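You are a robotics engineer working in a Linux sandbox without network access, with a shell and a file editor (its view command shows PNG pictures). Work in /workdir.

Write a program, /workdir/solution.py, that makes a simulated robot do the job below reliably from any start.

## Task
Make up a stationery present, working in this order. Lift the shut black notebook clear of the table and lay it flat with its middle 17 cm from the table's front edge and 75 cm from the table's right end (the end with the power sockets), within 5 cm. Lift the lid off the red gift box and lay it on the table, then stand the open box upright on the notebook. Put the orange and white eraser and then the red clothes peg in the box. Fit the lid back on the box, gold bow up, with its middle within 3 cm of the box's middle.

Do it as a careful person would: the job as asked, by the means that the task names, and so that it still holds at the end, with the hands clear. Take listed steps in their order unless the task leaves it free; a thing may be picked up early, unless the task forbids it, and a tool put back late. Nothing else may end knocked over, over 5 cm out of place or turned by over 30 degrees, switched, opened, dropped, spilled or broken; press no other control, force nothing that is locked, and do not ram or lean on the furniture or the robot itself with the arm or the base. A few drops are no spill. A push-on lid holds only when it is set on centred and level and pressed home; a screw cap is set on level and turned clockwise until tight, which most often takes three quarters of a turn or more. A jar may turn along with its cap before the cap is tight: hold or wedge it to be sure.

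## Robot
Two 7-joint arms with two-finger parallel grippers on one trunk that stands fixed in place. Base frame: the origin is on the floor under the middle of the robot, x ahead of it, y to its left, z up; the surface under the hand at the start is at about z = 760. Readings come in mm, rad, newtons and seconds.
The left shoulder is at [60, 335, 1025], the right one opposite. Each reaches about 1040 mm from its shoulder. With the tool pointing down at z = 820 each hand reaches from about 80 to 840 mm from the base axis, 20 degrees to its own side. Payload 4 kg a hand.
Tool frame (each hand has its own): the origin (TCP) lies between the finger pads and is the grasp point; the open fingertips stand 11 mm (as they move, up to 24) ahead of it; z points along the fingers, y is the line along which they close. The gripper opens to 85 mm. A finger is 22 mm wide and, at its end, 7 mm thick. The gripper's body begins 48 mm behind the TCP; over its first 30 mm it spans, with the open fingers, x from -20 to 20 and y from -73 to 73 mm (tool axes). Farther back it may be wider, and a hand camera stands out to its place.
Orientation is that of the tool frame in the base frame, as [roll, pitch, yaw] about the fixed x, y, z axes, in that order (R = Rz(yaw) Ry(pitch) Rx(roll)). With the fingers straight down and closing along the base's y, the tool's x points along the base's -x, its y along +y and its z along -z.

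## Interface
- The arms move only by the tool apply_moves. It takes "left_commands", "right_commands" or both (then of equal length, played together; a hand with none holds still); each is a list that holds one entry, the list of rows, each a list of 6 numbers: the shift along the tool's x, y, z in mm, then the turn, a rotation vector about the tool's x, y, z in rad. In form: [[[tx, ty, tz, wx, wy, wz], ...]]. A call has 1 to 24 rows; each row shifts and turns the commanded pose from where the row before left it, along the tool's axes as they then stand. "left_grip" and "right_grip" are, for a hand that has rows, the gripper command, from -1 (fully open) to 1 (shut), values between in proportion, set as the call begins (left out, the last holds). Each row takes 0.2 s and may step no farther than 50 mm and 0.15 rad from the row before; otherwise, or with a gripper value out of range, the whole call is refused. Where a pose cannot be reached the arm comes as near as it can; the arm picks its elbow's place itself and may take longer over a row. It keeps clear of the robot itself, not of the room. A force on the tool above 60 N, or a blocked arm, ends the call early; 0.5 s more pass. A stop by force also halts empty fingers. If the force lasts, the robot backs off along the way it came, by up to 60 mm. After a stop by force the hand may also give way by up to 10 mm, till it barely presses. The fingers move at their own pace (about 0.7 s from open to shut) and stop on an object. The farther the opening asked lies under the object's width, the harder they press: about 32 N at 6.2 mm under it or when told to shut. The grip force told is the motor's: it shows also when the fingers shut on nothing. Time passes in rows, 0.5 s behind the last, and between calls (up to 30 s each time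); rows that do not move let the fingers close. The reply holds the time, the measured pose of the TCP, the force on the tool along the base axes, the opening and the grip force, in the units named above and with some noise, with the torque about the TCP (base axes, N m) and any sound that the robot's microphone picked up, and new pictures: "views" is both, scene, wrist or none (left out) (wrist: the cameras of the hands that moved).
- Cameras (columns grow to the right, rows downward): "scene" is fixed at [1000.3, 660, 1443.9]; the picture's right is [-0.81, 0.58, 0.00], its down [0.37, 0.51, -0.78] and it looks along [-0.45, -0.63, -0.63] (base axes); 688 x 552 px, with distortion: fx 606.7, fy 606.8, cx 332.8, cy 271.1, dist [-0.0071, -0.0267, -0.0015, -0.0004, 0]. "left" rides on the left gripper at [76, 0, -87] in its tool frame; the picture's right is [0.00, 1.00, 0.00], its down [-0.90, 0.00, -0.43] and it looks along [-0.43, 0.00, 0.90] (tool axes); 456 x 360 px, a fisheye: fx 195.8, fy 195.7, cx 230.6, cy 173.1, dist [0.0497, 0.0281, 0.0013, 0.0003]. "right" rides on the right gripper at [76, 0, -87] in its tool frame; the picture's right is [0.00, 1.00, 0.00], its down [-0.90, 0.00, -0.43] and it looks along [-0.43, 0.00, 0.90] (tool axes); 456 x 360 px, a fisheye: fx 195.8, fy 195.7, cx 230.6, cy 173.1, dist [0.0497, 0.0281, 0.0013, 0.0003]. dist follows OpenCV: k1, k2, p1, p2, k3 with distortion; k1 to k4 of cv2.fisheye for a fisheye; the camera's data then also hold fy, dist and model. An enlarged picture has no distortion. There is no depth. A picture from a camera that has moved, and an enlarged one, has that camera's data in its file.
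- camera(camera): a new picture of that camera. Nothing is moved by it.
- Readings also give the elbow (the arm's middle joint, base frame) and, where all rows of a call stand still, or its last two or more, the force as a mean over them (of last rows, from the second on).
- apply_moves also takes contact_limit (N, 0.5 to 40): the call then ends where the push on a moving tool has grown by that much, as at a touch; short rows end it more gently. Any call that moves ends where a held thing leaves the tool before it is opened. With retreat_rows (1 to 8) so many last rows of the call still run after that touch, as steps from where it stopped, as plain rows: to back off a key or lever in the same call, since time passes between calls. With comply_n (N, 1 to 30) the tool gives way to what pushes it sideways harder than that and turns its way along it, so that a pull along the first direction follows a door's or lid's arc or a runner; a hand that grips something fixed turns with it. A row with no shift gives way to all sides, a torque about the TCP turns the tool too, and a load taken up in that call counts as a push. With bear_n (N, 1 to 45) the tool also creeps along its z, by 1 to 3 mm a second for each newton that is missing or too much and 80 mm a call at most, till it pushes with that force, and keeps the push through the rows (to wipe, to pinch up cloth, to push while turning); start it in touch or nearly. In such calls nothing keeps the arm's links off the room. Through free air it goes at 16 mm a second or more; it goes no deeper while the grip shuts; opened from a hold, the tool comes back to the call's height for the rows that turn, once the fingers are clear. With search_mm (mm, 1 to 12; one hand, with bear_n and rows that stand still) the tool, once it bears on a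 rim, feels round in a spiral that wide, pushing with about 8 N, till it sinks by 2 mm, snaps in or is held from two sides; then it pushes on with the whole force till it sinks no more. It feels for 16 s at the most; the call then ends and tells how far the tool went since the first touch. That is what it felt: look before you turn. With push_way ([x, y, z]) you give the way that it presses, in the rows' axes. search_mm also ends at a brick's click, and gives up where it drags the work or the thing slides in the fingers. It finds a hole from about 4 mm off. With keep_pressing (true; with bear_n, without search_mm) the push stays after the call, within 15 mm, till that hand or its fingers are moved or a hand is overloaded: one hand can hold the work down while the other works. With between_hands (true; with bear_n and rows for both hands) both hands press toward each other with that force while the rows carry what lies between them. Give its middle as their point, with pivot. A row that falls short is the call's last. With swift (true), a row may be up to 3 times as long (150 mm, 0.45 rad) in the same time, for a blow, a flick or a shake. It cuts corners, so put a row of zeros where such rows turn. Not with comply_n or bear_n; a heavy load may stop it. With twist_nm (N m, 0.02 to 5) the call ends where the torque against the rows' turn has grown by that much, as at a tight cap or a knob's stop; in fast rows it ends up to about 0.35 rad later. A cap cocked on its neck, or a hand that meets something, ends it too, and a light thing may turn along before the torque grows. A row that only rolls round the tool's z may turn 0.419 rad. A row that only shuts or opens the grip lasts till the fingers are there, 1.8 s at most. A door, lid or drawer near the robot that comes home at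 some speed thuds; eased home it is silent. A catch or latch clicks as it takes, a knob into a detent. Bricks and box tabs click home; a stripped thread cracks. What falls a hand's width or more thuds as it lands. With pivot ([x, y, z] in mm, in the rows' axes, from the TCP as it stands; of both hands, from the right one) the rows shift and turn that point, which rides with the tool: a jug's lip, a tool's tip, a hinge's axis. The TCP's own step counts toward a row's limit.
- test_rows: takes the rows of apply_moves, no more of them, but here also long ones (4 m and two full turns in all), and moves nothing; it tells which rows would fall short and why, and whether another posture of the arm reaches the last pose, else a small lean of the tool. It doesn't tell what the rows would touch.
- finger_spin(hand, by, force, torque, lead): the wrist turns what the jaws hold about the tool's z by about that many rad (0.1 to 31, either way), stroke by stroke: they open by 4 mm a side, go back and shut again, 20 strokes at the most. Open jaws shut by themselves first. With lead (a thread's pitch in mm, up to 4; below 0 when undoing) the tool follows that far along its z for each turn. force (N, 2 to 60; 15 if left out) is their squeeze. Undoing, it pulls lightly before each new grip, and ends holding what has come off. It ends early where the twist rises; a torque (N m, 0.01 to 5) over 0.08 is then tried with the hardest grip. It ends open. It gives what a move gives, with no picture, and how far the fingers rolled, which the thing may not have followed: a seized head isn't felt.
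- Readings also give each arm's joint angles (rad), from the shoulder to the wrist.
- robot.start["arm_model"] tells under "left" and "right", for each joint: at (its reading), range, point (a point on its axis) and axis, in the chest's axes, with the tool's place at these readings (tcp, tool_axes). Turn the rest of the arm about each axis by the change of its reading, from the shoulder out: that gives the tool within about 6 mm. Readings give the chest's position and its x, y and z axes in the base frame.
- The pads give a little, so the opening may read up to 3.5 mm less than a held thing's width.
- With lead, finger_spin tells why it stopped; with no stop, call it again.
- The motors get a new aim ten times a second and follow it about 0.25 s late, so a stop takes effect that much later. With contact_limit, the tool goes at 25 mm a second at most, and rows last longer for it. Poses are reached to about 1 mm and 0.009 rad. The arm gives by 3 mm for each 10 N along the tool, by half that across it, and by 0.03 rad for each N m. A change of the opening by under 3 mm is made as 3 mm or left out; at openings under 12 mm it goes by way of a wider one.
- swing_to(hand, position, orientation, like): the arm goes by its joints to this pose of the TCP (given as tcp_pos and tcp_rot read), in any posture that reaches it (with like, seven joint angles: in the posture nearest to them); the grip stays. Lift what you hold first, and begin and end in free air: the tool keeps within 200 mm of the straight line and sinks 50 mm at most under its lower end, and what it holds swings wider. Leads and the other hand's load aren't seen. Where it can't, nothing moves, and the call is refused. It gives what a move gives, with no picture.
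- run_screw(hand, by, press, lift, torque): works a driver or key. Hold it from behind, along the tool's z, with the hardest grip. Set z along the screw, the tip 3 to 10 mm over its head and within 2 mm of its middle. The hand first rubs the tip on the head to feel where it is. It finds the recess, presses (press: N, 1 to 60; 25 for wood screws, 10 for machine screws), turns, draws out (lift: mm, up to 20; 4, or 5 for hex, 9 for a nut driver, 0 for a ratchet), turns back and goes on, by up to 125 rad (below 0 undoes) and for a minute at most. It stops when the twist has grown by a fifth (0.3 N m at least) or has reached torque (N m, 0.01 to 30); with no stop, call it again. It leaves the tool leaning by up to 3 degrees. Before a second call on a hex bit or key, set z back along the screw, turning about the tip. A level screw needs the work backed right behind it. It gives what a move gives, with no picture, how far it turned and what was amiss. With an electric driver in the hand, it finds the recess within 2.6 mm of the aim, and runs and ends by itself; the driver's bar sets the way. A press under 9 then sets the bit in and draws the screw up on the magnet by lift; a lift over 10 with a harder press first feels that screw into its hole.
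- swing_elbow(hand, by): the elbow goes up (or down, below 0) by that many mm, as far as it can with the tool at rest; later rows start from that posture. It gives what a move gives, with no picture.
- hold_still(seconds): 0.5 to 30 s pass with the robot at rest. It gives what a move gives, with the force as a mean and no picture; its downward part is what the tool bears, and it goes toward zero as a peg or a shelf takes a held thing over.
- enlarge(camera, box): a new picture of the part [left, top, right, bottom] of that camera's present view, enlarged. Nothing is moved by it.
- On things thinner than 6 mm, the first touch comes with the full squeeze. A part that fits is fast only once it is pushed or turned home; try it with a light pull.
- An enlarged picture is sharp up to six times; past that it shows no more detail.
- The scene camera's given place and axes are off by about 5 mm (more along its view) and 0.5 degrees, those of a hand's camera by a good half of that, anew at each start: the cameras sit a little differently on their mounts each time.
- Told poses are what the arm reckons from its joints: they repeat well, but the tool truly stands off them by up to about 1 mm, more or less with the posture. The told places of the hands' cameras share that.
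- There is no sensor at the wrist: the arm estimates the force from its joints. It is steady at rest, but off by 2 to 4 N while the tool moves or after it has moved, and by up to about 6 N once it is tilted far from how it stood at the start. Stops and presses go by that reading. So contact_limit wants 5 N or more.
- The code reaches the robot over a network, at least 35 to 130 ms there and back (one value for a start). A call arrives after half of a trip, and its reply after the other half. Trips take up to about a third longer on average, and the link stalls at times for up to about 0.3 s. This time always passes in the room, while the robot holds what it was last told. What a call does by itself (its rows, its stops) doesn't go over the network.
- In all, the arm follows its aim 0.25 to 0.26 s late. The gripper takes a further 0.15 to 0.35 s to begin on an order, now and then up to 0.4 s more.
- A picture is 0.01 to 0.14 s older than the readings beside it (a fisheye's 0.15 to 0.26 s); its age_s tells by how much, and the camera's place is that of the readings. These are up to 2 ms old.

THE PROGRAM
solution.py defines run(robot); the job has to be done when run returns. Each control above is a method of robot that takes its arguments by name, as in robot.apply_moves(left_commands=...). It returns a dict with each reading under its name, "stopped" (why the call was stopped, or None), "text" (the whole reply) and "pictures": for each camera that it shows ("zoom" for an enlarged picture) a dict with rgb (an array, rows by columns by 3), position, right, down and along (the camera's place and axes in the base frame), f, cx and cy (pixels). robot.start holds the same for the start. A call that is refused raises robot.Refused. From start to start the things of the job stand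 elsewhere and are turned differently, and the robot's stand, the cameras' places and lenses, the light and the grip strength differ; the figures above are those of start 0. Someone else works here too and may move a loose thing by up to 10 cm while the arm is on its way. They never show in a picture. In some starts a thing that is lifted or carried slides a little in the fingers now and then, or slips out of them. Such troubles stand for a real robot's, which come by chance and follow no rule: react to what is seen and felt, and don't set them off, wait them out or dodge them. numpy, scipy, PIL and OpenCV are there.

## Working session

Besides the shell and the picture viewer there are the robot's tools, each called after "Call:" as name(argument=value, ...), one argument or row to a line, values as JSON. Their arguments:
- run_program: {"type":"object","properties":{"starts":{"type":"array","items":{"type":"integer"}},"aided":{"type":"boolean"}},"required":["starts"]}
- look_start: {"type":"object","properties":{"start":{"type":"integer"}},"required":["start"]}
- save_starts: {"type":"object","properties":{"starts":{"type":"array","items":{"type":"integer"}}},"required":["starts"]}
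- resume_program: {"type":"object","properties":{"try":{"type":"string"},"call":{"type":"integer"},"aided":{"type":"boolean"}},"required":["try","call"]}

Start 0 reads:
time: 0.0
left_tcp_pos: [431.8, 156.3, 1049.3]
left_tcp_rot: [3.14, -0.002, -3.142]
left_ft_force: [0.0, 0.0, 0.0]
left_wrist_torque: [0.0, 0.0, 0.0]
left_width: 85.1
left_finger_force: 0.1
left_joint angles: [0.038, 0.298, -0.536, 1.539, 0.155, 1.349, 2.553]
left_elbow: [181.0, 332.1, 1428.1]
right_tcp_pos: [424.6, -176.4, 1091.3]
right_tcp_rot: [-3.141, 0.0, 3.14]
right_ft_force: [0.0, 0.0, 0.0]
right_wrist_torque: [0.0, 0.0, 0.0]
right_width: 85.1
right_finger_force: 0.1
right_joint angles: [-0.269, 0.316, -0.92, 1.464, 0.25, 1.485, 2.492]
right_elbow: [179.0, -370.9, 1426.1]
chest position: [0.1, -0.1, 1025.0]
chest axes: [[1.0, -0.0002, 0.0], [0.0002, 1.0, 0.0], [0.0, 0.0, 1.0]]
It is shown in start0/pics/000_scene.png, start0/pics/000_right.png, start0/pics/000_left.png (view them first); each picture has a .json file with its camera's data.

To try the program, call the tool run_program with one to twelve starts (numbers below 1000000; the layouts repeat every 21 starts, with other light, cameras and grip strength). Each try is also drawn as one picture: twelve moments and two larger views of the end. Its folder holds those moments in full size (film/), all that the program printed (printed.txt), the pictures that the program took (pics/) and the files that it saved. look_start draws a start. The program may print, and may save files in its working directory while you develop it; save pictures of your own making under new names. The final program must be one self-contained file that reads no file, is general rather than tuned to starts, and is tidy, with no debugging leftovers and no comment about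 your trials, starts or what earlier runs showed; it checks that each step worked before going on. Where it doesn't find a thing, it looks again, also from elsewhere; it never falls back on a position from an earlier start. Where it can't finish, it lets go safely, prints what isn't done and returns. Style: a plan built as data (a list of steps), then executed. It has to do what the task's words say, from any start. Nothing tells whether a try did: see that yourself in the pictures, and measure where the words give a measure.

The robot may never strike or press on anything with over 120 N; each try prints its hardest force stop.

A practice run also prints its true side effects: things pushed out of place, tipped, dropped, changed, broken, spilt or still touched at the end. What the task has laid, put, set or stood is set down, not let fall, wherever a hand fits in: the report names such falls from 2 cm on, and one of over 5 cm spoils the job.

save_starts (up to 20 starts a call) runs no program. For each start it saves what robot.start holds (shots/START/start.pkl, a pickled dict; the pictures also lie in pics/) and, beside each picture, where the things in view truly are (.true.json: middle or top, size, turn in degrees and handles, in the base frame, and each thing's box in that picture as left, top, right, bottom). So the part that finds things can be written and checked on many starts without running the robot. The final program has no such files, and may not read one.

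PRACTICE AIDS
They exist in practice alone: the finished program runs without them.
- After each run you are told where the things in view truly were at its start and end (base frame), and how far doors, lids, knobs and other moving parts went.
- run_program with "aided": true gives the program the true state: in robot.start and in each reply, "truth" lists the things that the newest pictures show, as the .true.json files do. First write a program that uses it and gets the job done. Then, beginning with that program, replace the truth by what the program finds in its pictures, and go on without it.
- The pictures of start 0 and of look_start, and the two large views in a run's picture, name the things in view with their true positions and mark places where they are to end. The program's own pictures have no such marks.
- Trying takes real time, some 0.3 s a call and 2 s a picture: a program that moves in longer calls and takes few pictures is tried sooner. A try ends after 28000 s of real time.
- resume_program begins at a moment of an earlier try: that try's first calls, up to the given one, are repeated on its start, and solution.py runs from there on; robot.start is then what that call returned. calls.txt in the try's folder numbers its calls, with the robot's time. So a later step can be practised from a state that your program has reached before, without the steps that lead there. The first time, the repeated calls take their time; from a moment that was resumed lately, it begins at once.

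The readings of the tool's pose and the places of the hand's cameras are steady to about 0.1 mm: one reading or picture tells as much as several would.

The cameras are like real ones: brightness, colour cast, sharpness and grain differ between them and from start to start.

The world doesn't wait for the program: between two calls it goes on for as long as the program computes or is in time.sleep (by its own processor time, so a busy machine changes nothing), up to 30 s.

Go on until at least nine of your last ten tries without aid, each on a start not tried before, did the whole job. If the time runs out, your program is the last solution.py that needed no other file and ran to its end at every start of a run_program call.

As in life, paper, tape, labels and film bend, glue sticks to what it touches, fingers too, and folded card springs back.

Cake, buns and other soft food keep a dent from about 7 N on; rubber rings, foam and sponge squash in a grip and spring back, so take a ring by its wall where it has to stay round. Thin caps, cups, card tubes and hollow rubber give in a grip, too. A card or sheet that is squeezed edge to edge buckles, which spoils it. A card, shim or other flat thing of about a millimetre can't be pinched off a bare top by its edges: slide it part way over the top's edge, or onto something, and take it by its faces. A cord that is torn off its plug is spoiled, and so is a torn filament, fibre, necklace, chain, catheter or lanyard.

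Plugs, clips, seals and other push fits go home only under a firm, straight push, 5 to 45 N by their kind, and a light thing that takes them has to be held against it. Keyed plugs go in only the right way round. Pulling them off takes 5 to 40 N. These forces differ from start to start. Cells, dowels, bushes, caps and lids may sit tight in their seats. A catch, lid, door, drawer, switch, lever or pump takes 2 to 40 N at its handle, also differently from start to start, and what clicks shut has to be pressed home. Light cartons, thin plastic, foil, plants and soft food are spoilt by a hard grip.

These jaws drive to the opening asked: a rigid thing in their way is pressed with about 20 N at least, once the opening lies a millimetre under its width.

```bash
cd /workdir; ls -laR . | head -50; cat start0/pics/*.json; python3 -c "import cv2, scipy, numpy, sys; print(cv2.__version__, scipy.__version__, numpy.__version__, sys.version)"; nproc; free -g
```

```text
.:
total 16
drwxr-xr-x  4 agent agent 4096 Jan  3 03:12 .
drwxr-xr-x 22 root  root  4096 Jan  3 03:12 ..
drwxr-xr-x  2 agent agent 4096 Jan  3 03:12 pics
drwxr-xr-x  3 agent agent 4096 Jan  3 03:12 start0

./pics:
total 8
drwxr-xr-x 2 agent agent 4096 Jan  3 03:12 .
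drwxr-xr-x 4 agent agent 4096 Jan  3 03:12 ..

./start0:
total 12
drwxr-xr-x 3 agent agent 4096 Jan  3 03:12 .
drwxr-xr-x 4 agent agent 4096 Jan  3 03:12 ..
drwxr-xr-x 2 agent agent 4096 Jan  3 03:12 pics

./start0/pics:
total 1032
drwxr-xr-x 2 agent agent   4096 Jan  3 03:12 .
drwxr-xr-x 3 agent agent   4096 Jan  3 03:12 ..
-rw-r--r-- 1 agent agent    269 Jan  1  1970 000_left.json
-rw-r--r-- 1 agent agent 232732 Jan  1  1970 000_left.png
-rw-r--r-- 1 agent agent    269 Jan  1  1970 000_right.json
-rw-r--r-- 1 agent agent 225682 Jan  1  1970 000_right.png
-rw-r--r-- 1 agent agent    276 Jan  1  1970 000_scene.json
-rw-r--r-- 1 agent agent 572671 Jan  1  1970 000_scene.png
{"position": [354.7, 156.7, 1135.7], "right": [-0.0004, 1.0, 0.0019], "down": [0.9035, -0.0004, 0.4285], "along": [0.4285, 0.0019, -0.9035], "f": 195.8, "cx": 230.6, "cy": 173.1, "fy": 195.7, "dist": [0.0497, 0.0281, 0.0013, 0.0003], "model": "fisheye", "age_s": 0.229}{"position": [348.6, -175.6, 1177.9], "right": [0.0002, 1.0, 0.0002], "down": [0.9028, -0.0003, 0.4301], "along": [0.4301, 0.0001, -0.9028], "f": 195.8, "cx": 230.6, "cy": 173.1, "fy": 195.7, "dist": [0.0497, 0.0281, 0.0013, 0.0003], "model": "fisheye", "age_s": 0.213}{"position": [1000.3, 660.0, 1443.9], "right": [-0.813, 0.5823, 0.0], "down": [0.3672, 0.5127, -0.7761], "along": [-0.4519, -0.6309, -0.6307], "f": 606.7, "cx": 332.8, "cy": 271.1, "fy": 606.8, "dist": [-0.0071, -0.0267, -0.0015, -0.0004, 0], "model": "radial", "age_s": 0.09}4.12.0 1.16.1 2.3.5 3.13.15 (main, Aug  5 2026, 12:25:43) [GCC 15.3.0]
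2
               total        used        free      shared  buff/cache   available
Mem:               3           0           3           0           0           3
Swap:              0           0           0
```

View /workdir/start0/pics/000_scene.png

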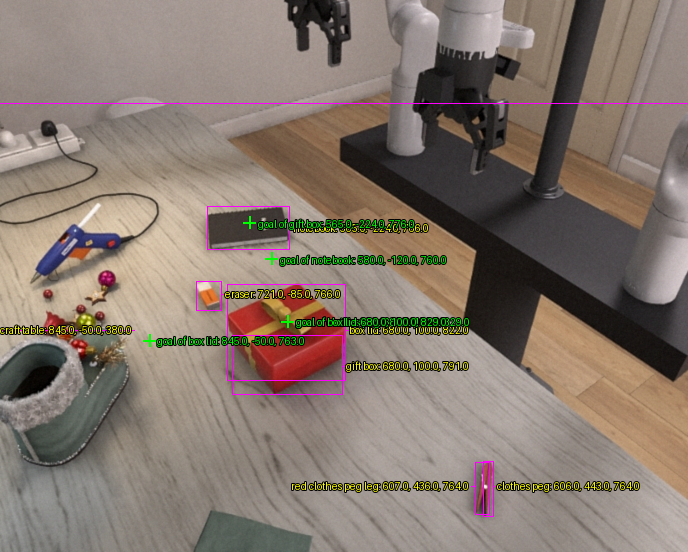

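View /workdir/start0/pics/000_right.png

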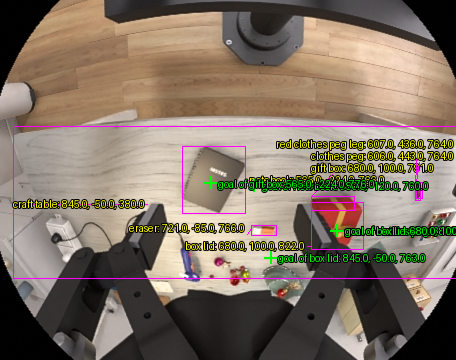

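View /workdir/start0/pics/000_left.png

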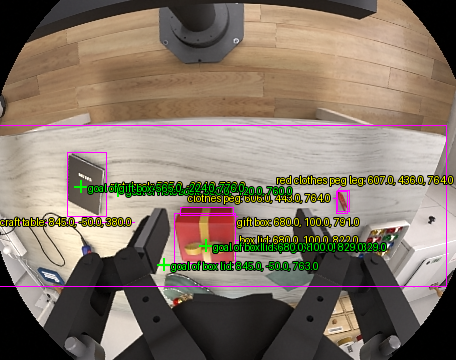

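Call:
save_starts(
  starts=[0,1,2,3,4,5,6,7,8,9,10,11,12,13,14,15,16,17,18,19],
)

```text
shots/0: start.pkl, pics/000_scene.true.json, pics/000_right.true.json, pics/000_left.true.json
shots/1: start.pkl, pics/000_scene.true.json, pics/000_right.true.json, pics/000_left.true.json
shots/2: start.pkl, pics/000_scene.true.json, pics/000_right.true.json, pics/000_left.true.json
shots/3: start.pkl, pics/000_scene.true.json, pics/000_right.true.json, pics/000_left.true.json
shots/4: start.pkl, pics/000_scene.true.json, pics/000_right.true.json, pics/000_left.true.json
shots/5: start.pkl, pics/000_scene.true.json, pics/000_right.true.json, pics/000_left.true.json
shots/6: start.pkl, pics/000_scene.true.json, pics/000_right.true.json, pics/000_left.true.json
shots/7: start.pkl, pics/000_scene.true.json, pics/000_right.true.json, pics/000_left.true.json
shots/8: start.pkl, pics/000_scene.true.json, pics/000_right.true.json, pics/000_left.true.json
shots/9: start.pkl, pics/000_scene.true.json, pics/000_right.true.json, pics/000_left.true.json
shots/10: start.pkl, pics/000_scene.true.json, pics/000_right.true.json, pics/000_left.true.json
shots/11: start.pkl, pics/000_scene.true.json, pics/000_right.true.json, pics/000_left.true.json
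shots/12: start.pkl, pics/000_scene.true.json, pics/000_right.true.json, pics/000_left.true.json
shots/13: start.pkl, pics/000_scene.true.json, pics/000_right.true.json, pics/000_left.true.json
shots/14: start.pkl, pics/000_scene.true.json, pics/000_right.true.json, pics/000_left.true.json
shots/15: start.pkl, pics/000_scene.true.json, pics/000_right.true.json, pics/000_left.true.json
shots/16: start.pkl, pics/000_scene.true.json, pics/000_right.true.json, pics/000_left.true.json
shots/17: start.pkl, pics/000_scene.true.json, pics/000_right.true.json, pics/000_left.true.json
shots/18: start.pkl, pics/000_scene.true.json, pics/000_right.true.json, pics/000_left.true.json
shots/19: start.pkl, pics/000_scene.true.json, pics/000_right.true.json, pics/000_left.true.json
```

```bash
cd /workdir; ls shots/0 shots/0/pics; cat shots/0/pics/000_scene.true.json; echo; python3 -c "
import pickle
s=pickle.load(open('shots/0/start.pkl','rb'))
for k,v in s.items():
    if k=='pictures':
        for c,p in v.items(): print(c,{a:(b.shape if a=='rgb' else b) for a,b in p.items()})
    else: print(k,':',v)
"
```

```text
shots/0:
pics
start.pkl

shots/0/pics:
000_left.json
000_left.png
000_left.true.json
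000_right.json
000_right.png
000_right.true.json
000_scene.json
000_scene.png
000_scene.true.json
{"time_s": 0.0, "things": [{"name": "notebook", "centre": [565.0, -224.0, 766.0], "size": [110.0, 150.0, 13.0], "yaw": 65.0, "tilt": 0, "foot_top_z": [760.0, 773.0], "box": [207, 206, 289, 249]}, {"name": "front strip", "top": [540.0, -50.0, 760.0], "size": [1480.0, 230.0], "yaw": -90.0}, {"name": "box lid", "centre": [680.0, 100.0, 822.0], "size": [129.0, 129.0, 52.0], "yaw": -90.0, "tilt": 0, "foot_top_z": [796.0, 848.0], "box": [227, 284, 345, 380]}, {"name": "craft table", "centre": [845.0, -50.0, 380.0], "size": [1640.0, 860.0, 760.0], "yaw": -90.0, "tilt": 0, "foot_top_z": [0.0, 760.0], "box": [-27, 103, 692, 555]}, {"name": "gift box", "centre": [680.0, 100.0, 791.0], "size": [121.0, 121.0, 62.0], "yaw": -90.0, "tilt": 0, "foot_top_z": [760.0, 822.0], "box": [232, 335, 342, 394]}, {"name": "eraser", "centre": [721.0, -85.0, 766.0], "size": [62.0, 22.0, 12.0], "yaw": -98.0, "tilt": 0, "foot_top_z": [760.0, 772.0], "box": [196, 281, 221, 310]}, {"name": "clothes peg", "centre": [606.0, 443.0, 764.0], "size": [72.0, 6.0, 9.0], "yaw": -144.0, "tilt": 0, "foot_top_z": [760.0, 769.0], "box": [483, 461, 493, 516]}, {"name": "red clothes peg leg", "centre": [607.0, 436.0, 764.0], "moves": "turns", "axis": [0.0, 0.0, 1.0], "pivot": [610.0, 442.0, 764.0], "now": -0.0, "shut_open": [0.0, 15.0], "box": [475, 462, 489, 514]}]}
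stopped : None
text : time: 0.0
left_tcp_pos: [431.8, 156.3, 1049.3]
left_tcp_rot: [3.14, -0.002, -3.142]
left_ft_force: [0.0, 0.0, 0.0]
left_wrist_torque: [0.0, 0.0, 0.0]
left_width: 85.1
left_finger_force: 0.1
left_joint angles: [0.038, 0.298, -0.536, 1.539, 0.155, 1.349, 2.553]
left_elbow: [181.0, 332.1, 1428.1]
right_tcp_pos: [424.6, -176.4, 1091.3]
right_tcp_rot: [-3.141, 0.0, 3.14]
right_ft_force: [0.0, 0.0, 0.0]
right_wrist_torque: [0.0, 0.0, 0.0]
right_width: 85.1
right_finger_force: 0.1
right_joint angles: [-0.269, 0.316, -0.92, 1.464, 0.25, 1.485, 2.492]
right_elbow: [179.0, -370.9, 1426.1]
chest position: [0.1, -0.1, 1025.0]
chest axes: [[1.0, -0.0002, 0.0], [0.0002, 1.0, 0.0], [0.0, 0.0, 1.0]]
time : 0.0
left_tcp_pos : [431.8, 156.3, 1049.3]
left_tcp_rot : [3.14, -0.002, -3.142]
left_ft_force : [0.0, 0.0, 0.0]
left_wrist_torque : [0.0, 0.0, 0.0]
left_width : 85.1
left_finger_force : 0.1
left_joint angles : [0.038, 0.298, -0.536, 1.539, 0.155, 1.349, 2.553]
left_elbow : [181.0, 332.1, 1428.1]
right_tcp_pos : [424.6, -176.4, 1091.3]
right_tcp_rot : [-3.141, 0.0, 3.14]
right_ft_force : [0.0, 0.0, 0.0]
right_wrist_torque : [0.0, 0.0, 0.0]
right_width : 85.1
right_finger_force : 0.1
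right_joint angles : [-0.269, 0.316, -0.92, 1.464, 0.25, 1.485, 2.492]
right_elbow : [179.0, -370.9, 1426.1]
chest position : [0.1, -0.1, 1025.0]
chest axes : [[1.0, -0.0002, 0.0], [0.0002, 1.0, 0.0], [0.0, 0.0, 1.0]]
scene {'position': array([1000.3,  660. , 1443.9]), 'right': array([-0.813 ,  0.5823,  0.    ]), 'down': array([ 0.3672,  0.5127, -0.7761]), 'along': array([-0.4519, -0.6309, -0.6307]), 'f': 606.7, 'cx': 332.8, 'cy': 271.1, 'fy': 606.8, 'dist': array([-0.0071, -0.0267, -0.0015, -0.0004,  0.    ]), 'model': 'radial', 'age_s': 0.09, 'rgb': (552, 688, 3)}
right {'position': array([ 348.6, -175.6, 1177.9]), 'right': array([2.e-04, 1.e+00, 2.e-04]), 'down': array([ 9.028e-01, -3.000e-04,  4.301e-01]), 'along': array([ 4.301e-01,  1.000e-04, -9.028e-01]), 'f': 195.8, 'cx': 230.6, 'cy': 173.1, 'fy': 195.7, 'dist': array([0.0497, 0.0281, 0.0013, 0.0003]), 'model': 'fisheye', 'age_s': 0.213, 'rgb': (360, 456, 3)}
left {'position': array([ 354.7,  156.7, 1135.7]), 'right': array([-4.0e-04,  1.0e+00,  1.9e-03]), 'down': array([ 9.035e-01, -4.000e-04,  4.285e-01]), 'along': array([ 0.4285,  0.0019, -0.9035]), 'f': 195.8, 'cx': 230.6, 'cy': 173.1, 'fy': 195.7, 'dist': array([0.0497, 0.0281, 0.0013, 0.0003]), 'model': 'fisheye', 'age_s': 0.229, 'rgb': (360, 456, 3)}
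arm_model : {'left': {'at': [0.03822, 0.29897, -0.53529, 1.53868, 0.15516, 1.34879, 2.55272], 'range': [[-3.05433, 3.05433], [-2.19911, 2.19911], [-3.05433, 3.05433], [0.03491, 2.53073], [-3.05433, 3.05433], [-2.04204, 2.04204], [-3.05433, 3.05433]], 'point': [[60.0, 330.0, -128.4], [60.2, 335.4, 0.0], [122.4, 339.4, 201.0], [181.0, 331.6, 403.1], [346.7, 213.5, 357.6], [432.5, 156.0, 334.1], [432.1, 156.1, 166.6]], 'axis': [[0.0, 0.0, -1.0], [0.0382, 0.9993, 0.0], [0.2943, -0.0113, 0.9556], [0.5201, 0.8408, -0.1503], [0.8108, -0.5413, -0.2226], [0.5553, 0.8316, 0.0004], [-0.0017, 0.0017, -1.0]], 'slides': [False, False, False, False, False, False, False], 'tcp': [431.8, 156.3, 24.6], 'tool_axes': [[-1.0, -0.0001, 0.0017], [-0.0001, 1.0, 0.0017], [-0.0017, 0.0017, -1.0]]}, 'right': {'at': [-0.26843, 0.31573, -0.91996, 1.46433, 0.25011, 1.4851, 2.49198], 'range': [[-3.05433, 3.05433], [-2.19911, 2.19911], [-3.05433, 3.05433], [0.03491, 2.53073], [-3.05433, 3.05433], [-2.04204, 2.04204], [-3.05433, 3.05433]], 'point': [[60.0, -330.0, -128.4], [58.6, -335.2, 0.0], [119.9, -358.7, 200.0], [179.3, -371.0, 401.5], [341.1, -240.5, 385.2], [425.1, -176.6, 376.1], [424.8, -176.4, 208.6]], 'axis': [[0.0, 0.0, 1.0], [0.2652, 0.9642, 0.0], [-0.2995, 0.0824, -0.9505], [-0.5685, 0.7847, 0.2471], [-0.7937, -0.6022, 0.086], [-0.6044, 0.7967, 0.0005], [0.0006, -0.0002, 1.0]], 'slides': [False, False, False, False, False, False, False], 'tcp': [424.8, -176.4, 66.6], 'tool_axes': [[-1.0, 0.0007, 0.0006], [0.0007, 1.0, 0.0002], [-0.0006, 0.0002, -1.0]]}}
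```

Call:
save_starts(
  starts=[20,21,22,23,24,25,26,27,28,29,30,31,32,33,34,35,36,37,38,39],
)

```text
shots/20: start.pkl, pics/000_scene.true.json, pics/000_right.true.json, pics/000_left.true.json
shots/21: start.pkl, pics/000_scene.true.json, pics/000_right.true.json, pics/000_left.true.json
shots/22: start.pkl, pics/000_scene.true.json, pics/000_right.true.json, pics/000_left.true.json
shots/23: start.pkl, pics/000_scene.true.json, pics/000_right.true.json, pics/000_left.true.json
shots/24: start.pkl, pics/000_scene.true.json, pics/000_right.true.json, pics/000_left.true.json
shots/25: start.pkl, pics/000_scene.true.json, pics/000_right.true.json, pics/000_left.true.json
shots/26: start.pkl, pics/000_scene.true.json, pics/000_right.true.json, pics/000_left.true.json
shots/27: start.pkl, pics/000_scene.true.json, pics/000_right.true.json, pics/000_left.true.json
shots/28: start.pkl, pics/000_scene.true.json, pics/000_right.true.json, pics/000_left.true.json
shots/29: start.pkl, pics/000_scene.true.json, pics/000_right.true.json, pics/000_left.true.json
shots/30: start.pkl, pics/000_scene.true.json, pics/000_right.true.json, pics/000_left.true.json
shots/31: start.pkl, pics/000_scene.true.json, pics/000_right.true.json, pics/000_left.true.json
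shots/32: start.pkl, pics/000_scene.true.json, pics/000_right.true.json, pics/000_left.true.json
shots/33: start.pkl, pics/000_scene.true.json, pics/000_right.true.json, pics/000_left.true.json
shots/34: start.pkl, pics/000_scene.true.json, pics/000_right.true.json, pics/000_left.true.json
shots/35: start.pkl, pics/000_scene.true.json, pics/000_right.true.json, pics/000_left.true.json
shots/36: start.pkl, pics/000_scene.true.json, pics/000_right.true.json, pics/000_left.true.json
shots/37: start.pkl, pics/000_scene.true.json, pics/000_right.true.json, pics/000_left.true.json
shots/38: start.pkl, pics/000_scene.true.json, pics/000_right.true.json, pics/000_left.true.json
shots/39: start.pkl, pics/000_scene.true.json, pics/000_right.true.json, pics/000_left.true.json
```

```bash
cd /workdir; cat > tab.py <<'E'
import json,pickle,glob,sys
for s in range(40):
    T={}
    for c in ['scene','left','right']:
        for t in json.load(open(f'shots/{s}/pics/000_{c}.true.json'))['things']:
            T.setdefault(t['name'],t).setdefault('in',[]) ; T[t['name']]['in'].append(c[0])
    st=pickle.load(open(f'shots/{s}/start.pkl','rb'))
    print('---',s,'cam',st['pictures']['scene']['position'],st['pictures']['scene']['along'],st['pictures']['scene']['f'],st['pictures']['left']['f'], 'L',st['left_tcp_pos'],'R',st['right_tcp_pos'])
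    for n,t in T.items():
        if 'leg' in n: continue
        print('   ',n,t.get('centre',t.get('top')),t.get('size'),t.get('yaw'),t.get('tilt'),t.get('foot_top_z'),''.join(t['in']))
E
python3 tab.py | head -200
```

```text
--- 0 cam [1000.3  660.  1443.9] [-0.4519 -0.6309 -0.6307] 606.7 195.8 L [431.8, 156.3, 1049.3] R [424.6, -176.4, 1091.3]
    notebook [565.0, -224.0, 766.0] [110.0, 150.0, 13.0] 65.0 0 [760.0, 773.0] slr
    front strip [540.0, -50.0, 760.0] [1480.0, 230.0] -90.0 None None slr
    box lid [680.0, 100.0, 822.0] [129.0, 129.0, 52.0] -90.0 0 [796.0, 848.0] slr
    craft table [845.0, -50.0, 380.0] [1640.0, 860.0, 760.0] -90.0 0 [0.0, 760.0] slr
    gift box [680.0, 100.0, 791.0] [121.0, 121.0, 62.0] -90.0 0 [760.0, 822.0] slr
    eraser [721.0, -85.0, 766.0] [62.0, 22.0, 12.0] -98.0 0 [760.0, 772.0] slr
    clothes peg [606.0, 443.0, 764.0] [72.0, 6.0, 9.0] -144.0 0 [760.0, 769.0] slr
--- 1 cam [ 218.  -695.5 1351.7] [ 0.3433  0.7535 -0.5606] 651.0 195.8 L [427.8, 168.2, 1089.7] R [412.8, -201.9, 1120.1]
    notebook [465.0, -275.0, 766.0] [110.0, 150.0, 13.0] 178.0 0 [760.0, 773.0] slr
    front strip [490.0, -100.0, 760.0] [1480.0, 230.0] -90.0 None None slr
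    box lid [630.0, 50.0, 822.0] [129.0, 129.0, 52.0] -90.0 0 [796.0, 848.0] slr
    craft table [795.0, -100.0, 380.0] [1640.0, 860.0, 760.0] -90.0 0 [0.0, 760.0] slr
    gift box [630.0, 50.0, 791.0] [121.0, 121.0, 62.0] -90.0 0 [760.0, 822.0] slr
    eraser [709.0, -213.0, 766.0] [62.0, 22.0, 12.0] 81.0 0 [760.0, 772.0] slr
    clothes peg [466.0, 144.0, 764.0] [72.0, 6.0, 9.0] 47.0 0 [760.0, 769.0] slr
--- 2 cam [ 890.1  760.5 1846.6] [-0.2755 -0.6152 -0.7387] 754.5 195.8 L [439.9, 134.8, 1049.9] R [413.6, -200.3, 1075.4]
    notebook [525.0, -372.0, 766.0] [110.0, 150.0, 13.0] 114.0 0 [760.0, 773.0] slr
    front strip [540.0, -50.0, 760.0] [1480.0, 230.0] -90.0 None None slr
    box lid [680.0, 100.0, 822.0] [129.0, 129.0, 52.0] -90.0 0 [796.0, 848.0] slr
    craft table [845.0, -50.0, 380.0] [1640.0, 860.0, 760.0] -90.0 0 [0.0, 760.0] slr
    gift box [680.0, 100.0, 791.0] [121.0, 121.0, 62.0] -90.0 0 [760.0, 822.0] slr
    eraser [758.0, -190.0, 766.0] [62.0, 22.0, 12.0] 65.0 0 [760.0, 772.0] slr
    clothes peg [447.0, 336.0, 764.0] [72.0, 6.0, 9.0] -156.0 0 [760.0, 769.0] slr
--- 3 cam [1065.1  793.7 1653.7] [-0.4083 -0.6761 -0.6134] 754.5 195.8 L [454.2, 71.3, 1041.4] R [461.8, -287.2, 1073.5]
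    notebook [517.0, -502.0, 766.0] [110.0, 150.0, 13.0] 126.0 0 [760.0, 773.0] slr
    front strip [490.0, -100.0, 760.0] [1480.0, 230.0] -90.0 None None slr
    box lid [630.0, 50.0, 822.0] [129.0, 129.0, 52.0] -90.0 0 [796.0, 848.0] slr
    craft table [795.0, -100.0, 380.0] [1640.0, 860.0, 760.0] -90.0 0 [0.0, 760.0] slr
    gift box [630.0, 50.0, 791.0] [121.0, 121.0, 62.0] -90.0 0 [760.0, 822.0] slr
    eraser [692.0, -260.0, 766.0] [62.0, 22.0, 12.0] 98.0 0 [760.0, 772.0] slr
    clothes peg [585.0, 300.0, 764.0] [72.0, 6.0, 9.0] -155.0 0 [760.0, 769.0] slr
    hot glue stick [797.0, -357.0, 834.0] [100.0, 7.0, 7.0] 11.0 30 [807.0, 862.0] slr
    glue gun switch [756.0, -351.0, 782.0] None None None None slr
    glitter bauble [799.0, -263.0, 775.0] [37.0, 30.0, 30.0] 41.0 0 [760.0, 790.0] slr
--- 4 cam [1003.9  585.3 1478.8] [-0.5865 -0.5002 -0.6371] 674.4 195.8 L [430.9, 160.8, 1106.9] R [433.9, -152.0, 1085.6]
    notebook [459.0, -276.0, 766.0] [110.0, 150.0, 13.0] -178.0 0 [760.0, 773.0] slr
    front strip [440.0, -50.0, 760.0] [1480.0, 230.0] -90.0 None None slr
    box lid [580.0, 100.0, 822.0] [129.0, 129.0, 52.0] -90.0 0 [796.0, 848.0] slr
    craft table [745.0, -50.0, 380.0] [1640.0, 860.0, 760.0] -90.0 0 [0.0, 760.0] slr
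    gift box [580.0, 100.0, 791.0] [121.0, 121.0, 62.0] -90.0 0 [760.0, 822.0] slr
    eraser [608.0, -164.0, 766.0] [62.0, 22.0, 12.0] 24.0 0 [760.0, 772.0] slr
    clothes peg [490.0, 481.0, 764.0] [72.0, 6.0, 9.0] 145.0 0 [760.0, 769.0] slr
    hot glue stick [747.0, -307.0, 834.0] [100.0, 7.0, 7.0] 11.0 30 [807.0, 862.0] slr
    glue gun switch [706.0, -301.0, 782.0] None None None None slr
    glitter bauble [749.0, -213.0, 775.0] [37.0, 30.0, 30.0] 41.0 0 [760.0, 790.0] slr
--- 5 cam [ 707.3 -706.  1647.9] [-0.26    0.4781 -0.8389] 503.9 195.8 L [452.8, 81.7, 1084.4] R [391.3, -242.5, 1105.6]
    notebook [499.0, -524.0, 766.0] [110.0, 150.0, 13.0] -125.0 0 [760.0, 773.0] slr
    front strip [490.0, -50.0, 760.0] [1480.0, 230.0] -90.0 None None slr
    box lid [630.0, 100.0, 822.0] [129.0, 129.0, 52.0] -90.0 0 [796.0, 848.0] slr
    craft table [795.0, -50.0, 380.0] [1640.0, 860.0, 760.0] -90.0 0 [0.0, 760.0] slr
    gift box [630.0, 100.0, 791.0] [121.0, 121.0, 62.0] -90.0 0 [760.0, 822.0] slr
    eraser [724.0, -159.0, 766.0] [62.0, 22.0, 12.0] -14.0 0 [760.0, 772.0] slr
    clothes peg [510.0, 86.0, 764.0] [72.0, 6.0, 9.0] 35.0 0 [760.0, 769.0] slr
--- 6 cam [ 863.2 -874.2 1531.5] [-0.3452  0.7687 -0.5384] 754.5 195.8 L [457.5, 294.0, 1087.7] R [429.4, -164.1, 1092.2]
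    notebook [467.0, -116.0, 766.0] [110.0, 150.0, 13.0] 169.0 0 [760.0, 773.0] slr
    front strip [490.0, 0.0, 760.0] [1480.0, 230.0] -90.0 None None slr
    box lid [630.0, 150.0, 822.0] [129.0, 129.0, 52.0] -90.0 0 [796.0, 848.0] slr
    craft table [795.0, 0.0, 380.0] [1640.0, 860.0, 760.0] -90.0 0 [0.0, 760.0] slr
    gift box [630.0, 150.0, 791.0] [121.0, 121.0, 62.0] -90.0 0 [760.0, 822.0] slr
    eraser [725.0, 28.0, 766.0] [62.0, 22.0, 12.0] -32.0 0 [760.0, 772.0] slr
    clothes peg [458.0, 294.0, 764.0] [72.0, 6.0, 9.0] -22.0 0 [760.0, 769.0] slr
--- 7 cam [1074.9  545.2 1439. ] [-0.6974 -0.4413 -0.5647] 685.9 195.8 L [460.0, 289.4, 1078.2] R [509.5, -187.4, 1033.1]
    notebook [372.0, -101.0, 766.0] [110.0, 150.0, 13.0] 157.0 0 [760.0, 773.0] slr
    front strip [440.0, 0.0, 760.0] [1480.0, 230.0] -90.0 None None slr
    box lid [580.0, 150.0, 822.0] [129.0, 129.0, 52.0] -90.0 0 [796.0, 848.0] slr
    craft table [745.0, 0.0, 380.0] [1640.0, 860.0, 760.0] -90.0 0 [0.0, 760.0] slr
    gift box [580.0, 150.0, 791.0] [121.0, 121.0, 62.0] -90.0 0 [760.0, 822.0] slr
    eraser [713.0, -25.0, 766.0] [62.0, 22.0, 12.0] -69.0 0 [760.0, 772.0] slr
    clothes peg [411.0, 492.0, 764.0] [72.0, 6.0, 9.0] 106.0 0 [760.0, 769.0] slr
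    hot glue stick [747.0, -257.0, 834.0] [100.0, 7.0, 7.0] 11.0 30 [807.0, 862.0] slr
    glue gun switch [706.0, -251.0, 782.0] None None None None slr
    glitter bauble [749.0, -163.0, 775.0] [37.0, 30.0, 30.0] 41.0 0 [760.0, 790.0] slr
    glue gun [758.0, -255.0, 800.0] [204.0, 25.0, 81.0] 11.0 0 [760.0, 841.0] slr
    glue gun trigger [764.0, -254.0, 788.0] None None None None slr
    wooden star [772.0, -144.0, 765.0] [37.0, 39.0, 10.0] -170.0 0 [760.0, 770.0] slr
    frosted craft berry [788.0, -89.0, 768.0] [21.0, 16.0, 16.0] -104.0 0 [760.0, 776.0] ssllrr
--- 8 cam [ 616.4  500.1 1487.5] [-0.0573 -0.6569 -0.7518] 691.3 195.8 L [423.4, 179.8, 1108.6] R [435.6, -145.0, 1088.0]
    notebook [584.0, -195.0, 766.0] [110.0, 150.0, 13.0] -47.0 0 [760.0, 773.0] slr
    front strip [540.0, -50.0, 760.0] [1480.0, 230.0] -90.0 None None slr
    box lid [680.0, 100.0, 822.0] [129.0, 129.0, 52.0] -90.0 0 [796.0, 848.0] slr
    craft table [845.0, -50.0, 380.0] [1640.0, 860.0, 760.0] -90.0 0 [0.0, 760.0] slr
    gift box [680.0, 100.0, 791.0] [121.0, 121.0, 62.0] -90.0 0 [760.0, 822.0] slr
    eraser [742.0, -122.0, 766.0] [62.0, 22.0, 12.0] 41.0 0 [760.0, 772.0] slr
    clothes peg [558.0, 170.0, 764.0] [72.0, 6.0, 9.0] 35.0 0 [760.0, 769.0] slr
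--- 9 cam [1119.   225.9 1505.6] [-0.6848 -0.2791 -0.6732] 699.3 195.8 L [500.9, 210.2, 1041.4] R [417.1, -195.0, 1102.9]
    notebook [472.0, -198.0, 766.0] [110.0, 150.0, 13.0] 76.0 0 [760.0, 773.0] slr
    front strip [490.0, -100.0, 760.0] [1480.0, 230.0] -90.0 None None slr
    box lid [630.0, 50.0, 822.0] [129.0, 129.0, 52.0] -90.0 0 [796.0, 848.0] slr
    craft table [795.0, -100.0, 380.0] [1640.0, 860.0, 760.0] -90.0 0 [0.0, 760.0] slr
    gift box [630.0, 50.0, 791.0] [121.0, 121.0, 62.0] -90.0 0 [760.0, 822.0] slr
    eraser [638.0, -300.0, 766.0] [62.0, 22.0, 12.0] 122.0 0 [760.0, 772.0] slr
    clothes peg [515.0, 316.0, 764.0] [72.0, 6.0, 9.0] -99.0 0 [760.0, 769.0] slr
--- 10 cam [1043.   588.6 1385.6] [-0.5732 -0.5995 -0.5586] 738.5 195.8 L [414.7, 198.7, 1074.8] R [514.3, -175.6, 1036.6]
    notebook [520.0, -219.0, 766.0] [110.0, 150.0, 13.0] 141.0 0 [760.0, 773.0] slr
    front strip [540.0, -50.0, 760.0] [1480.0, 230.0] -90.0 None None slr
    box lid [680.0, 100.0, 822.0] [129.0, 129.0, 52.0] -90.0 0 [796.0, 848.0] slr
    craft table [845.0, -50.0, 380.0] [1640.0, 860.0, 760.0] -90.0 0 [0.0, 760.0] slr
    gift box [680.0, 100.0, 791.0] [121.0, 121.0, 62.0] -90.0 0 [760.0, 822.0] slr
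    eraser [732.0, -180.0, 766.0] [62.0, 22.0, 12.0] 108.0 0 [760.0, 772.0] slr
    clothes peg [467.0, 387.0, 764.0] [72.0, 6.0, 9.0] 0.0 0 [760.0, 769.0] slr
    glue gun switch [806.0, -301.0, 782.0] None None None None slr
    hot glue stick [847.0, -307.0, 834.0] [100.0, 7.0, 7.0] 11.0 30 [807.0, 862.0] slr
    glitter bauble [849.0, -213.0, 775.0] [37.0, 30.0, 30.0] 41.0 0 [760.0, 790.0] slr
    glue gun [858.0, -305.0, 800.0] [204.0, 25.0, 81.0] 11.0 0 [760.0, 841.0] slr
    glue gun trigger [864.0, -304.0, 788.0] None None None None slr
--- 11 cam [ 627.6  859.1 1587.6] [-0.0812 -0.8132 -0.5763] 754.5 195.8 L [359.4, 110.8, 1143.2] R [470.0, -273.2, 1069.1]
    notebook [547.0, -560.0, 766.0] [110.0, 150.0, 13.0] -163.0 0 [760.0, 773.0] slr
    front strip [490.0, -100.0, 760.0] [1480.0, 230.0] -90.0 None None slr
    box lid [630.0, 50.0, 822.0] [129.0, 129.0, 52.0] -90.0 0 [796.0, 848.0] slr
    craft table [795.0, -100.0, 380.0] [1640.0, 860.0, 760.0] -90.0 0 [0.0, 760.0] slr
    gift box [630.0, 50.0, 791.0] [121.0, 121.0, 62.0] -90.0 0 [760.0, 822.0] slr
    eraser [688.0, -173.0, 766.0] [62.0, 22.0, 12.0] 74.0 0 [760.0, 772.0] slr
    clothes peg [511.0, 179.0, 764.0] [72.0, 6.0, 9.0] 164.0 0 [760.0, 769.0] slr
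    hot glue stick [797.0, -357.0, 834.0] [100.0, 7.0, 7.0] 11.0 30 [807.0, 862.0] slr
    glue gun switch [756.0, -351.0, 782.0] None None None None slr
    glitter bauble [799.0, -263.0, 775.0] [37.0, 30.0, 30.0] 41.0 0 [760.0, 790.0] slr
    glue gun [808.0, -355.0, 800.0] [204.0, 25.0, 81.0] 11.0 0 [760.0, 841.0] slr
--- 12 cam [ 879.5 1015.  1740.4] [-0.2334 -0.6994 -0.6755] 725.2 195.8 L [408.8, 210.4, 1143.1] R [427.1, -171.3, 1132.9]
    notebook [551.0, -215.0, 766.0] [110.0, 150.0, 13.0] 176.0 0 [760.0, 773.0] slr
    front strip [490.0, 0.0, 760.0] [1480.0, 230.0] -90.0 None None slr
    box lid [630.0, 150.0, 822.0] [129.0, 129.0, 52.0] -90.0 0 [796.0, 848.0] slr
    craft table [795.0, 0.0, 380.0] [1640.0, 860.0, 760.0] -90.0 0 [0.0, 760.0] slr
    gift box [630.0, 150.0, 791.0] [121.0, 121.0, 62.0] -90.0 0 [760.0, 822.0] slr
    eraser [735.0, -115.0, 766.0] [62.0, 22.0, 12.0] 102.0 0 [760.0, 772.0] slr
    clothes peg [589.0, 484.0, 764.0] [72.0, 6.0, 9.0] -127.0 0 [760.0, 769.0] slr
--- 13 cam [ 447.1 -651.4 1438.8] [ 0.0192  0.7409 -0.6714] 632.3 195.8 L [441.1, 129.4, 1081.2] R [431.7, -158.0, 1137.3]
    notebook [466.0, -199.0, 766.0] [110.0, 150.0, 13.0] -136.0 0 [760.0, 773.0] slr
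    front strip [490.0, -50.0, 760.0] [1480.0, 230.0] -90.0 None None slr
    box lid [630.0, 100.0, 822.0] [129.0, 129.0, 52.0] -90.0 0 [796.0, 848.0] slr
    craft table [795.0, -50.0, 380.0] [1640.0, 860.0, 760.0] -90.0 0 [0.0, 760.0] slr
    gift box [630.0, 100.0, 791.0] [121.0, 121.0, 62.0] -90.0 0 [760.0, 822.0] slr
    eraser [705.0, -158.0, 766.0] [62.0, 22.0, 12.0] 75.0 0 [760.0, 772.0] slr
    clothes peg [439.0, 168.0, 764.0] [72.0, 6.0, 9.0] -46.0 0 [760.0, 769.0] slr
--- 14 cam [ 307.8 -811.4 1392.9] [ 0.1971  0.7727 -0.6034] 573.8 195.8 L [447.4, 105.7, 1071.7] R [401.3, -224.2, 1089.4]
    notebook [483.0, -391.0, 766.0] [110.0, 150.0, 13.0] 28.0 0 [760.0, 773.0] slr
    front strip [490.0, -50.0, 760.0] [1480.0, 230.0] -90.0 None None slr
    box lid [630.0, 100.0, 822.0] [129.0, 129.0, 52.0] -90.0 0 [796.0, 848.0] slr
    craft table [795.0, -50.0, 380.0] [1640.0, 860.0, 760.0] -90.0 0 [0.0, 760.0] slr
    gift box [630.0, 100.0, 791.0] [121.0, 121.0, 62.0] -90.0 0 [760.0, 822.0] slr
    eraser [718.0, -199.0, 766.0] [62.0, 22.0, 12.0] -113.0 0 [760.0, 772.0] slr
    clothes peg [516.0, 235.0, 764.0] [72.0, 6.0, 9.0] 99.0 0 [760.0, 769.0] slr
--- 15 cam [ 812.   454.1 1496.5] [-0.3219 -0.6564 -0.6823] 604.3 195.8 L [440.2, 132.9, 1075.5] R [487.9, -365.6, 1102.3]
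    notebook [554.0, -542.0, 766.0] [110.0, 150.0, 13.0] -77.0 0 [760.0, 773.0] slr
    front strip [540.0, -50.0, 760.0] [1480.0, 230.0] -90.0 None None slr
    box lid [680.0, 100.0, 822.0] [129.0, 129.0, 52.0] -90.0 0 [796.0, 848.0] slr
    craft table [845.0, -50.0, 380.0] [1640.0, 860.0, 760.0] -90.0 0 [0.0, 760.0] slr
    gift box [680.0, 100.0, 791.0] [121.0, 121.0, 62.0] -90.0 0 [760.0, 822.0] slr
    eraser [674.0, -283.0, 766.0] [62.0, 22.0, 12.0] -65.0 0 [760.0, 772.0] slr
    clothes peg [512.0, 165.0, 764.0] [72.0, 6.0, 9.0] 117.0 0 [760.0, 769.0] slr
--- 16 cam [1128.3  -81.8 1504.7] [-0.6511 -0.0468 -0.7575] 670.2 195.8 L [438.0, 141.2, 1099.3] R [482.8, -250.1, 1077.1]
    notebook [562.0, -287.0, 766.0] [110.0, 150.0, 13.0] 111.0 0 [760.0, 773.0] slr
    front strip [540.0, -100.0, 760.0] [1480.0, 230.0] -90.0 None None slr
    box lid [680.0, 50.0, 822.0] [129.0, 129.0, 52.0] -90.0 0 [796.0, 848.0] slr
    craft table [845.0, -100.0, 380.0] [1640.0, 860.0, 760.0] -90.0 0 [0.0, 760.0] slr
    gift box [680.0, 50.0, 791.0] [121.0, 121.0, 62.0] -90.0 0 [760.0, 822.0] slr
    eraser [699.0, -338.0, 766.0] [62.0, 22.0, 12.0] 146.0 0 [760.0, 772.0] slr
    clothes peg [539.0, 117.0, 764.0] [72.0, 6.0, 9.0] 42.0 0 [760.0, 769.0] slr
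    glue gun switch [806.0, -351.0, 782.0] None None None None slr
--- 17 cam [ 823.9  797.6 1927.5] [-0.1844 -0.5399 -0.8213] 754.5 195.8 L [398.3, 229.9, 1114.1] R [443.5, -120.5, 1071.4]
    notebook [515.0, -50.0, 766.0] [110.0, 150.0, 13.0] -95.0 0 [760.0, 773.0] slr
    front strip [540.0, 0.0, 760.0] [1480.0, 230.0] -90.0 None None slr
    box lid [680.0, 150.0, 822.0] [129.0, 129.0, 52.0] -90.0 0 [796.0, 848.0] slr
    craft table [845.0, 0.0, 380.0] [1640.0, 860.0, 760.0] -90.0 0 [0.0, 760.0] slr
    gift box [680.0, 150.0, 791.0] [121.0, 121.0, 62.0] -90.0 0 [760.0, 822.0] slr
    eraser [696.0, -227.0, 766.0] [62.0, 22.0, 12.0] 146.0 0 [760.0, 772.0] slr
    clothes peg [582.0, 465.0, 764.0] [72.0, 6.0, 9.0] 12.0 0 [760.0, 769.0] slr
--- 18 cam [1099.5  476.  1523.4] [-0.6372 -0.4465 -0.6282] 673.2 195.8 L [437.1, 143.8, 1100.4] R [479.0, -256.3, 1033.4]
    notebook [443.0, -480.0, 766.0] [110.0, 150.0, 13.0] 51.0 0 [760.0, 773.0] slr
    front strip [490.0, -50.0, 760.0] [1480.0, 230.0] -90.0 None None slr
    box lid [630.0, 100.0, 822.0] [129.0, 129.0, 52.0] -90.0 0 [796.0, 848.0] slr
    craft table [795.0, -50.0, 380.0] [1640.0, 860.0, 760.0] -90.0 0 [0.0, 760.0] slr
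    gift box [630.0, 100.0, 791.0] [121.0, 121.0, 62.0] -90.0 0 [760.0, 822.0] slr
    eraser [696.0, -152.0, 766.0] [62.0, 22.0, 12.0] -72.0 0 [760.0, 772.0] slr
    clothes peg [456.0, 443.0, 764.0] [72.0, 6.0, 9.0] 21.0 0 [760.0, 769.0] slr
    glue gun switch [756.0, -301.0, 782.0] None None None None slr
    hot glue stick [797.0, -307.0, 834.0] [100.0, 7.0, 7.0] 11.0 30 [807.0, 862.0] slr
    glitter bauble [799.0, -213.0, 775.0] [37.0, 30.0, 30.0] 41.0 0 [760.0, 790.0] slr
    glue gun [808.0, -305.0, 800.0] [204.0, 25.0, 81.0] 11.0 0 [760.0, 841.0] slr
    glue gun trigger [814.0, -304.0, 788.0] None None None None slr
    wooden star [822.0, -194.0, 765.0] [37.0, 39.0, 10.0] -170.0 0 [760.0, 770.0] slr
--- 19 cam [1124.7 -202.  1519.7] [-0.6802 -0.0077 -0.7329] 677.7 195.8 L [453.5, 77.3, 1070.4] R [438.7, -321.3, 1063.3]
    notebook [485.0, -516.0, 766.0] [110.0, 150.0, 13.0] 76.0 0 [760.0, 773.0] slr
    front strip [490.0, -100.0, 760.0] [1480.0, 230.0] -90.0 None None slr
    box lid [630.0, 50.0, 822.0] [129.0, 129.0, 52.0] -90.0 0 [796.0, 848.0] slr
    craft table [795.0, -100.0, 380.0] [1640.0, 860.0, 760.0] -90.0 0 [0.0, 760.0] slr
    gift box [630.0, 50.0, 791.0] [121.0, 121.0, 62.0] -90.0 0 [760.0, 822.0] slr
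    eraser [704.0, -228.0, 766.0] [62.0, 22.0, 12.0] 172.0 0 [760.0, 772.0] slr
    clothes peg [516.0, 50.0, 764.0] [72.0, 6.0, 9.0] -134.0 0 [760.0, 769.0] slr
    glue gun switch [756.0, -351.0, 782.0] None None None None slr
    hot glue stick [797.0, -357.0, 834.0] [100.0, 7.0, 7.0] 11.0 30 [807.0, 862.0] slr
--- 20 cam [1119.8  435.6 1854. ] [-0.5291 -0.4142 -0.7406] 754.5 195.8 L [415.1, 197.4, 1120.9] R [424.7, -175.5, 1103.3]
    notebook [421.0, -486.0, 766.0] [110.0, 150.0, 13.0] 5.0 0 [760.0, 773.0] slr
    front strip [490.0, 0.0, 760.0] [1480.0, 230.0] -90.0 None None slr
    box lid [630.0, 150.0, 822.0] [129.0, 129.0, 52.0] -90.0 0 [796.0, 848.0] slr
    craft table [795.0, 0.0, 380.0] [1640.0, 860.0, 760.0] -90.0 0 [0.0, 760.0] slr
    gift box [630.0, 150.0, 791.0] [121.0, 121.0, 62.0] -90.0 0 [760.0, 822.0] slr
    eraser [742.0, -29.0, 766.0] [62.0, 22.0, 12.0] 82.0 0 [760.0, 772.0] slr
    clothes peg [401.0, 248.0, 764.0] [72.0, 6.0, 9.0] 10.0 0 [760.0, 769.0] slr
--- 21 cam [ 747.  -508.9 1582. ] [-0.2797  0.541  -0.7932] 546.4 195.8 L [421.8, 183.1, 1135.5] R [436.1, -146.9, 1139.2]
```

```bash
cd /workdir; mkdir -p v; cat > mont.py <<'E'
import sys,pickle,numpy as np,cv2
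def mont(ims,cols):
    h=max(i.shape[0] for i in ims);w=max(i.shape[1] for i in ims)
    rows=(len(ims)+cols-1)//cols
    o=np.zeros((rows*h,cols*w,3),np.uint8)
    for k,i in enumerate(ims):
        r,c=divmod(k,cols);o[r*h:r*h+i.shape[0],c*w:c*w+i.shape[1]]=i
    return o
if __name__=='__main__':
  for a in range(0,24,6):
    ims=[]
    for s in range(a,a+6):
        im=pickle.load(open(f'shots/{s}/start.pkl','rb'))['pictures']['scene']['rgb'][:,:,::-1].copy()
        cv2.putText(im,str(s),(5,25),0,0.9,(0,255,255),2);ims.append(im)
    cv2.imwrite(f'v/sc{a}.png',mont(ims,3))
E
python3 mont.py
```

```text
(no output)
```

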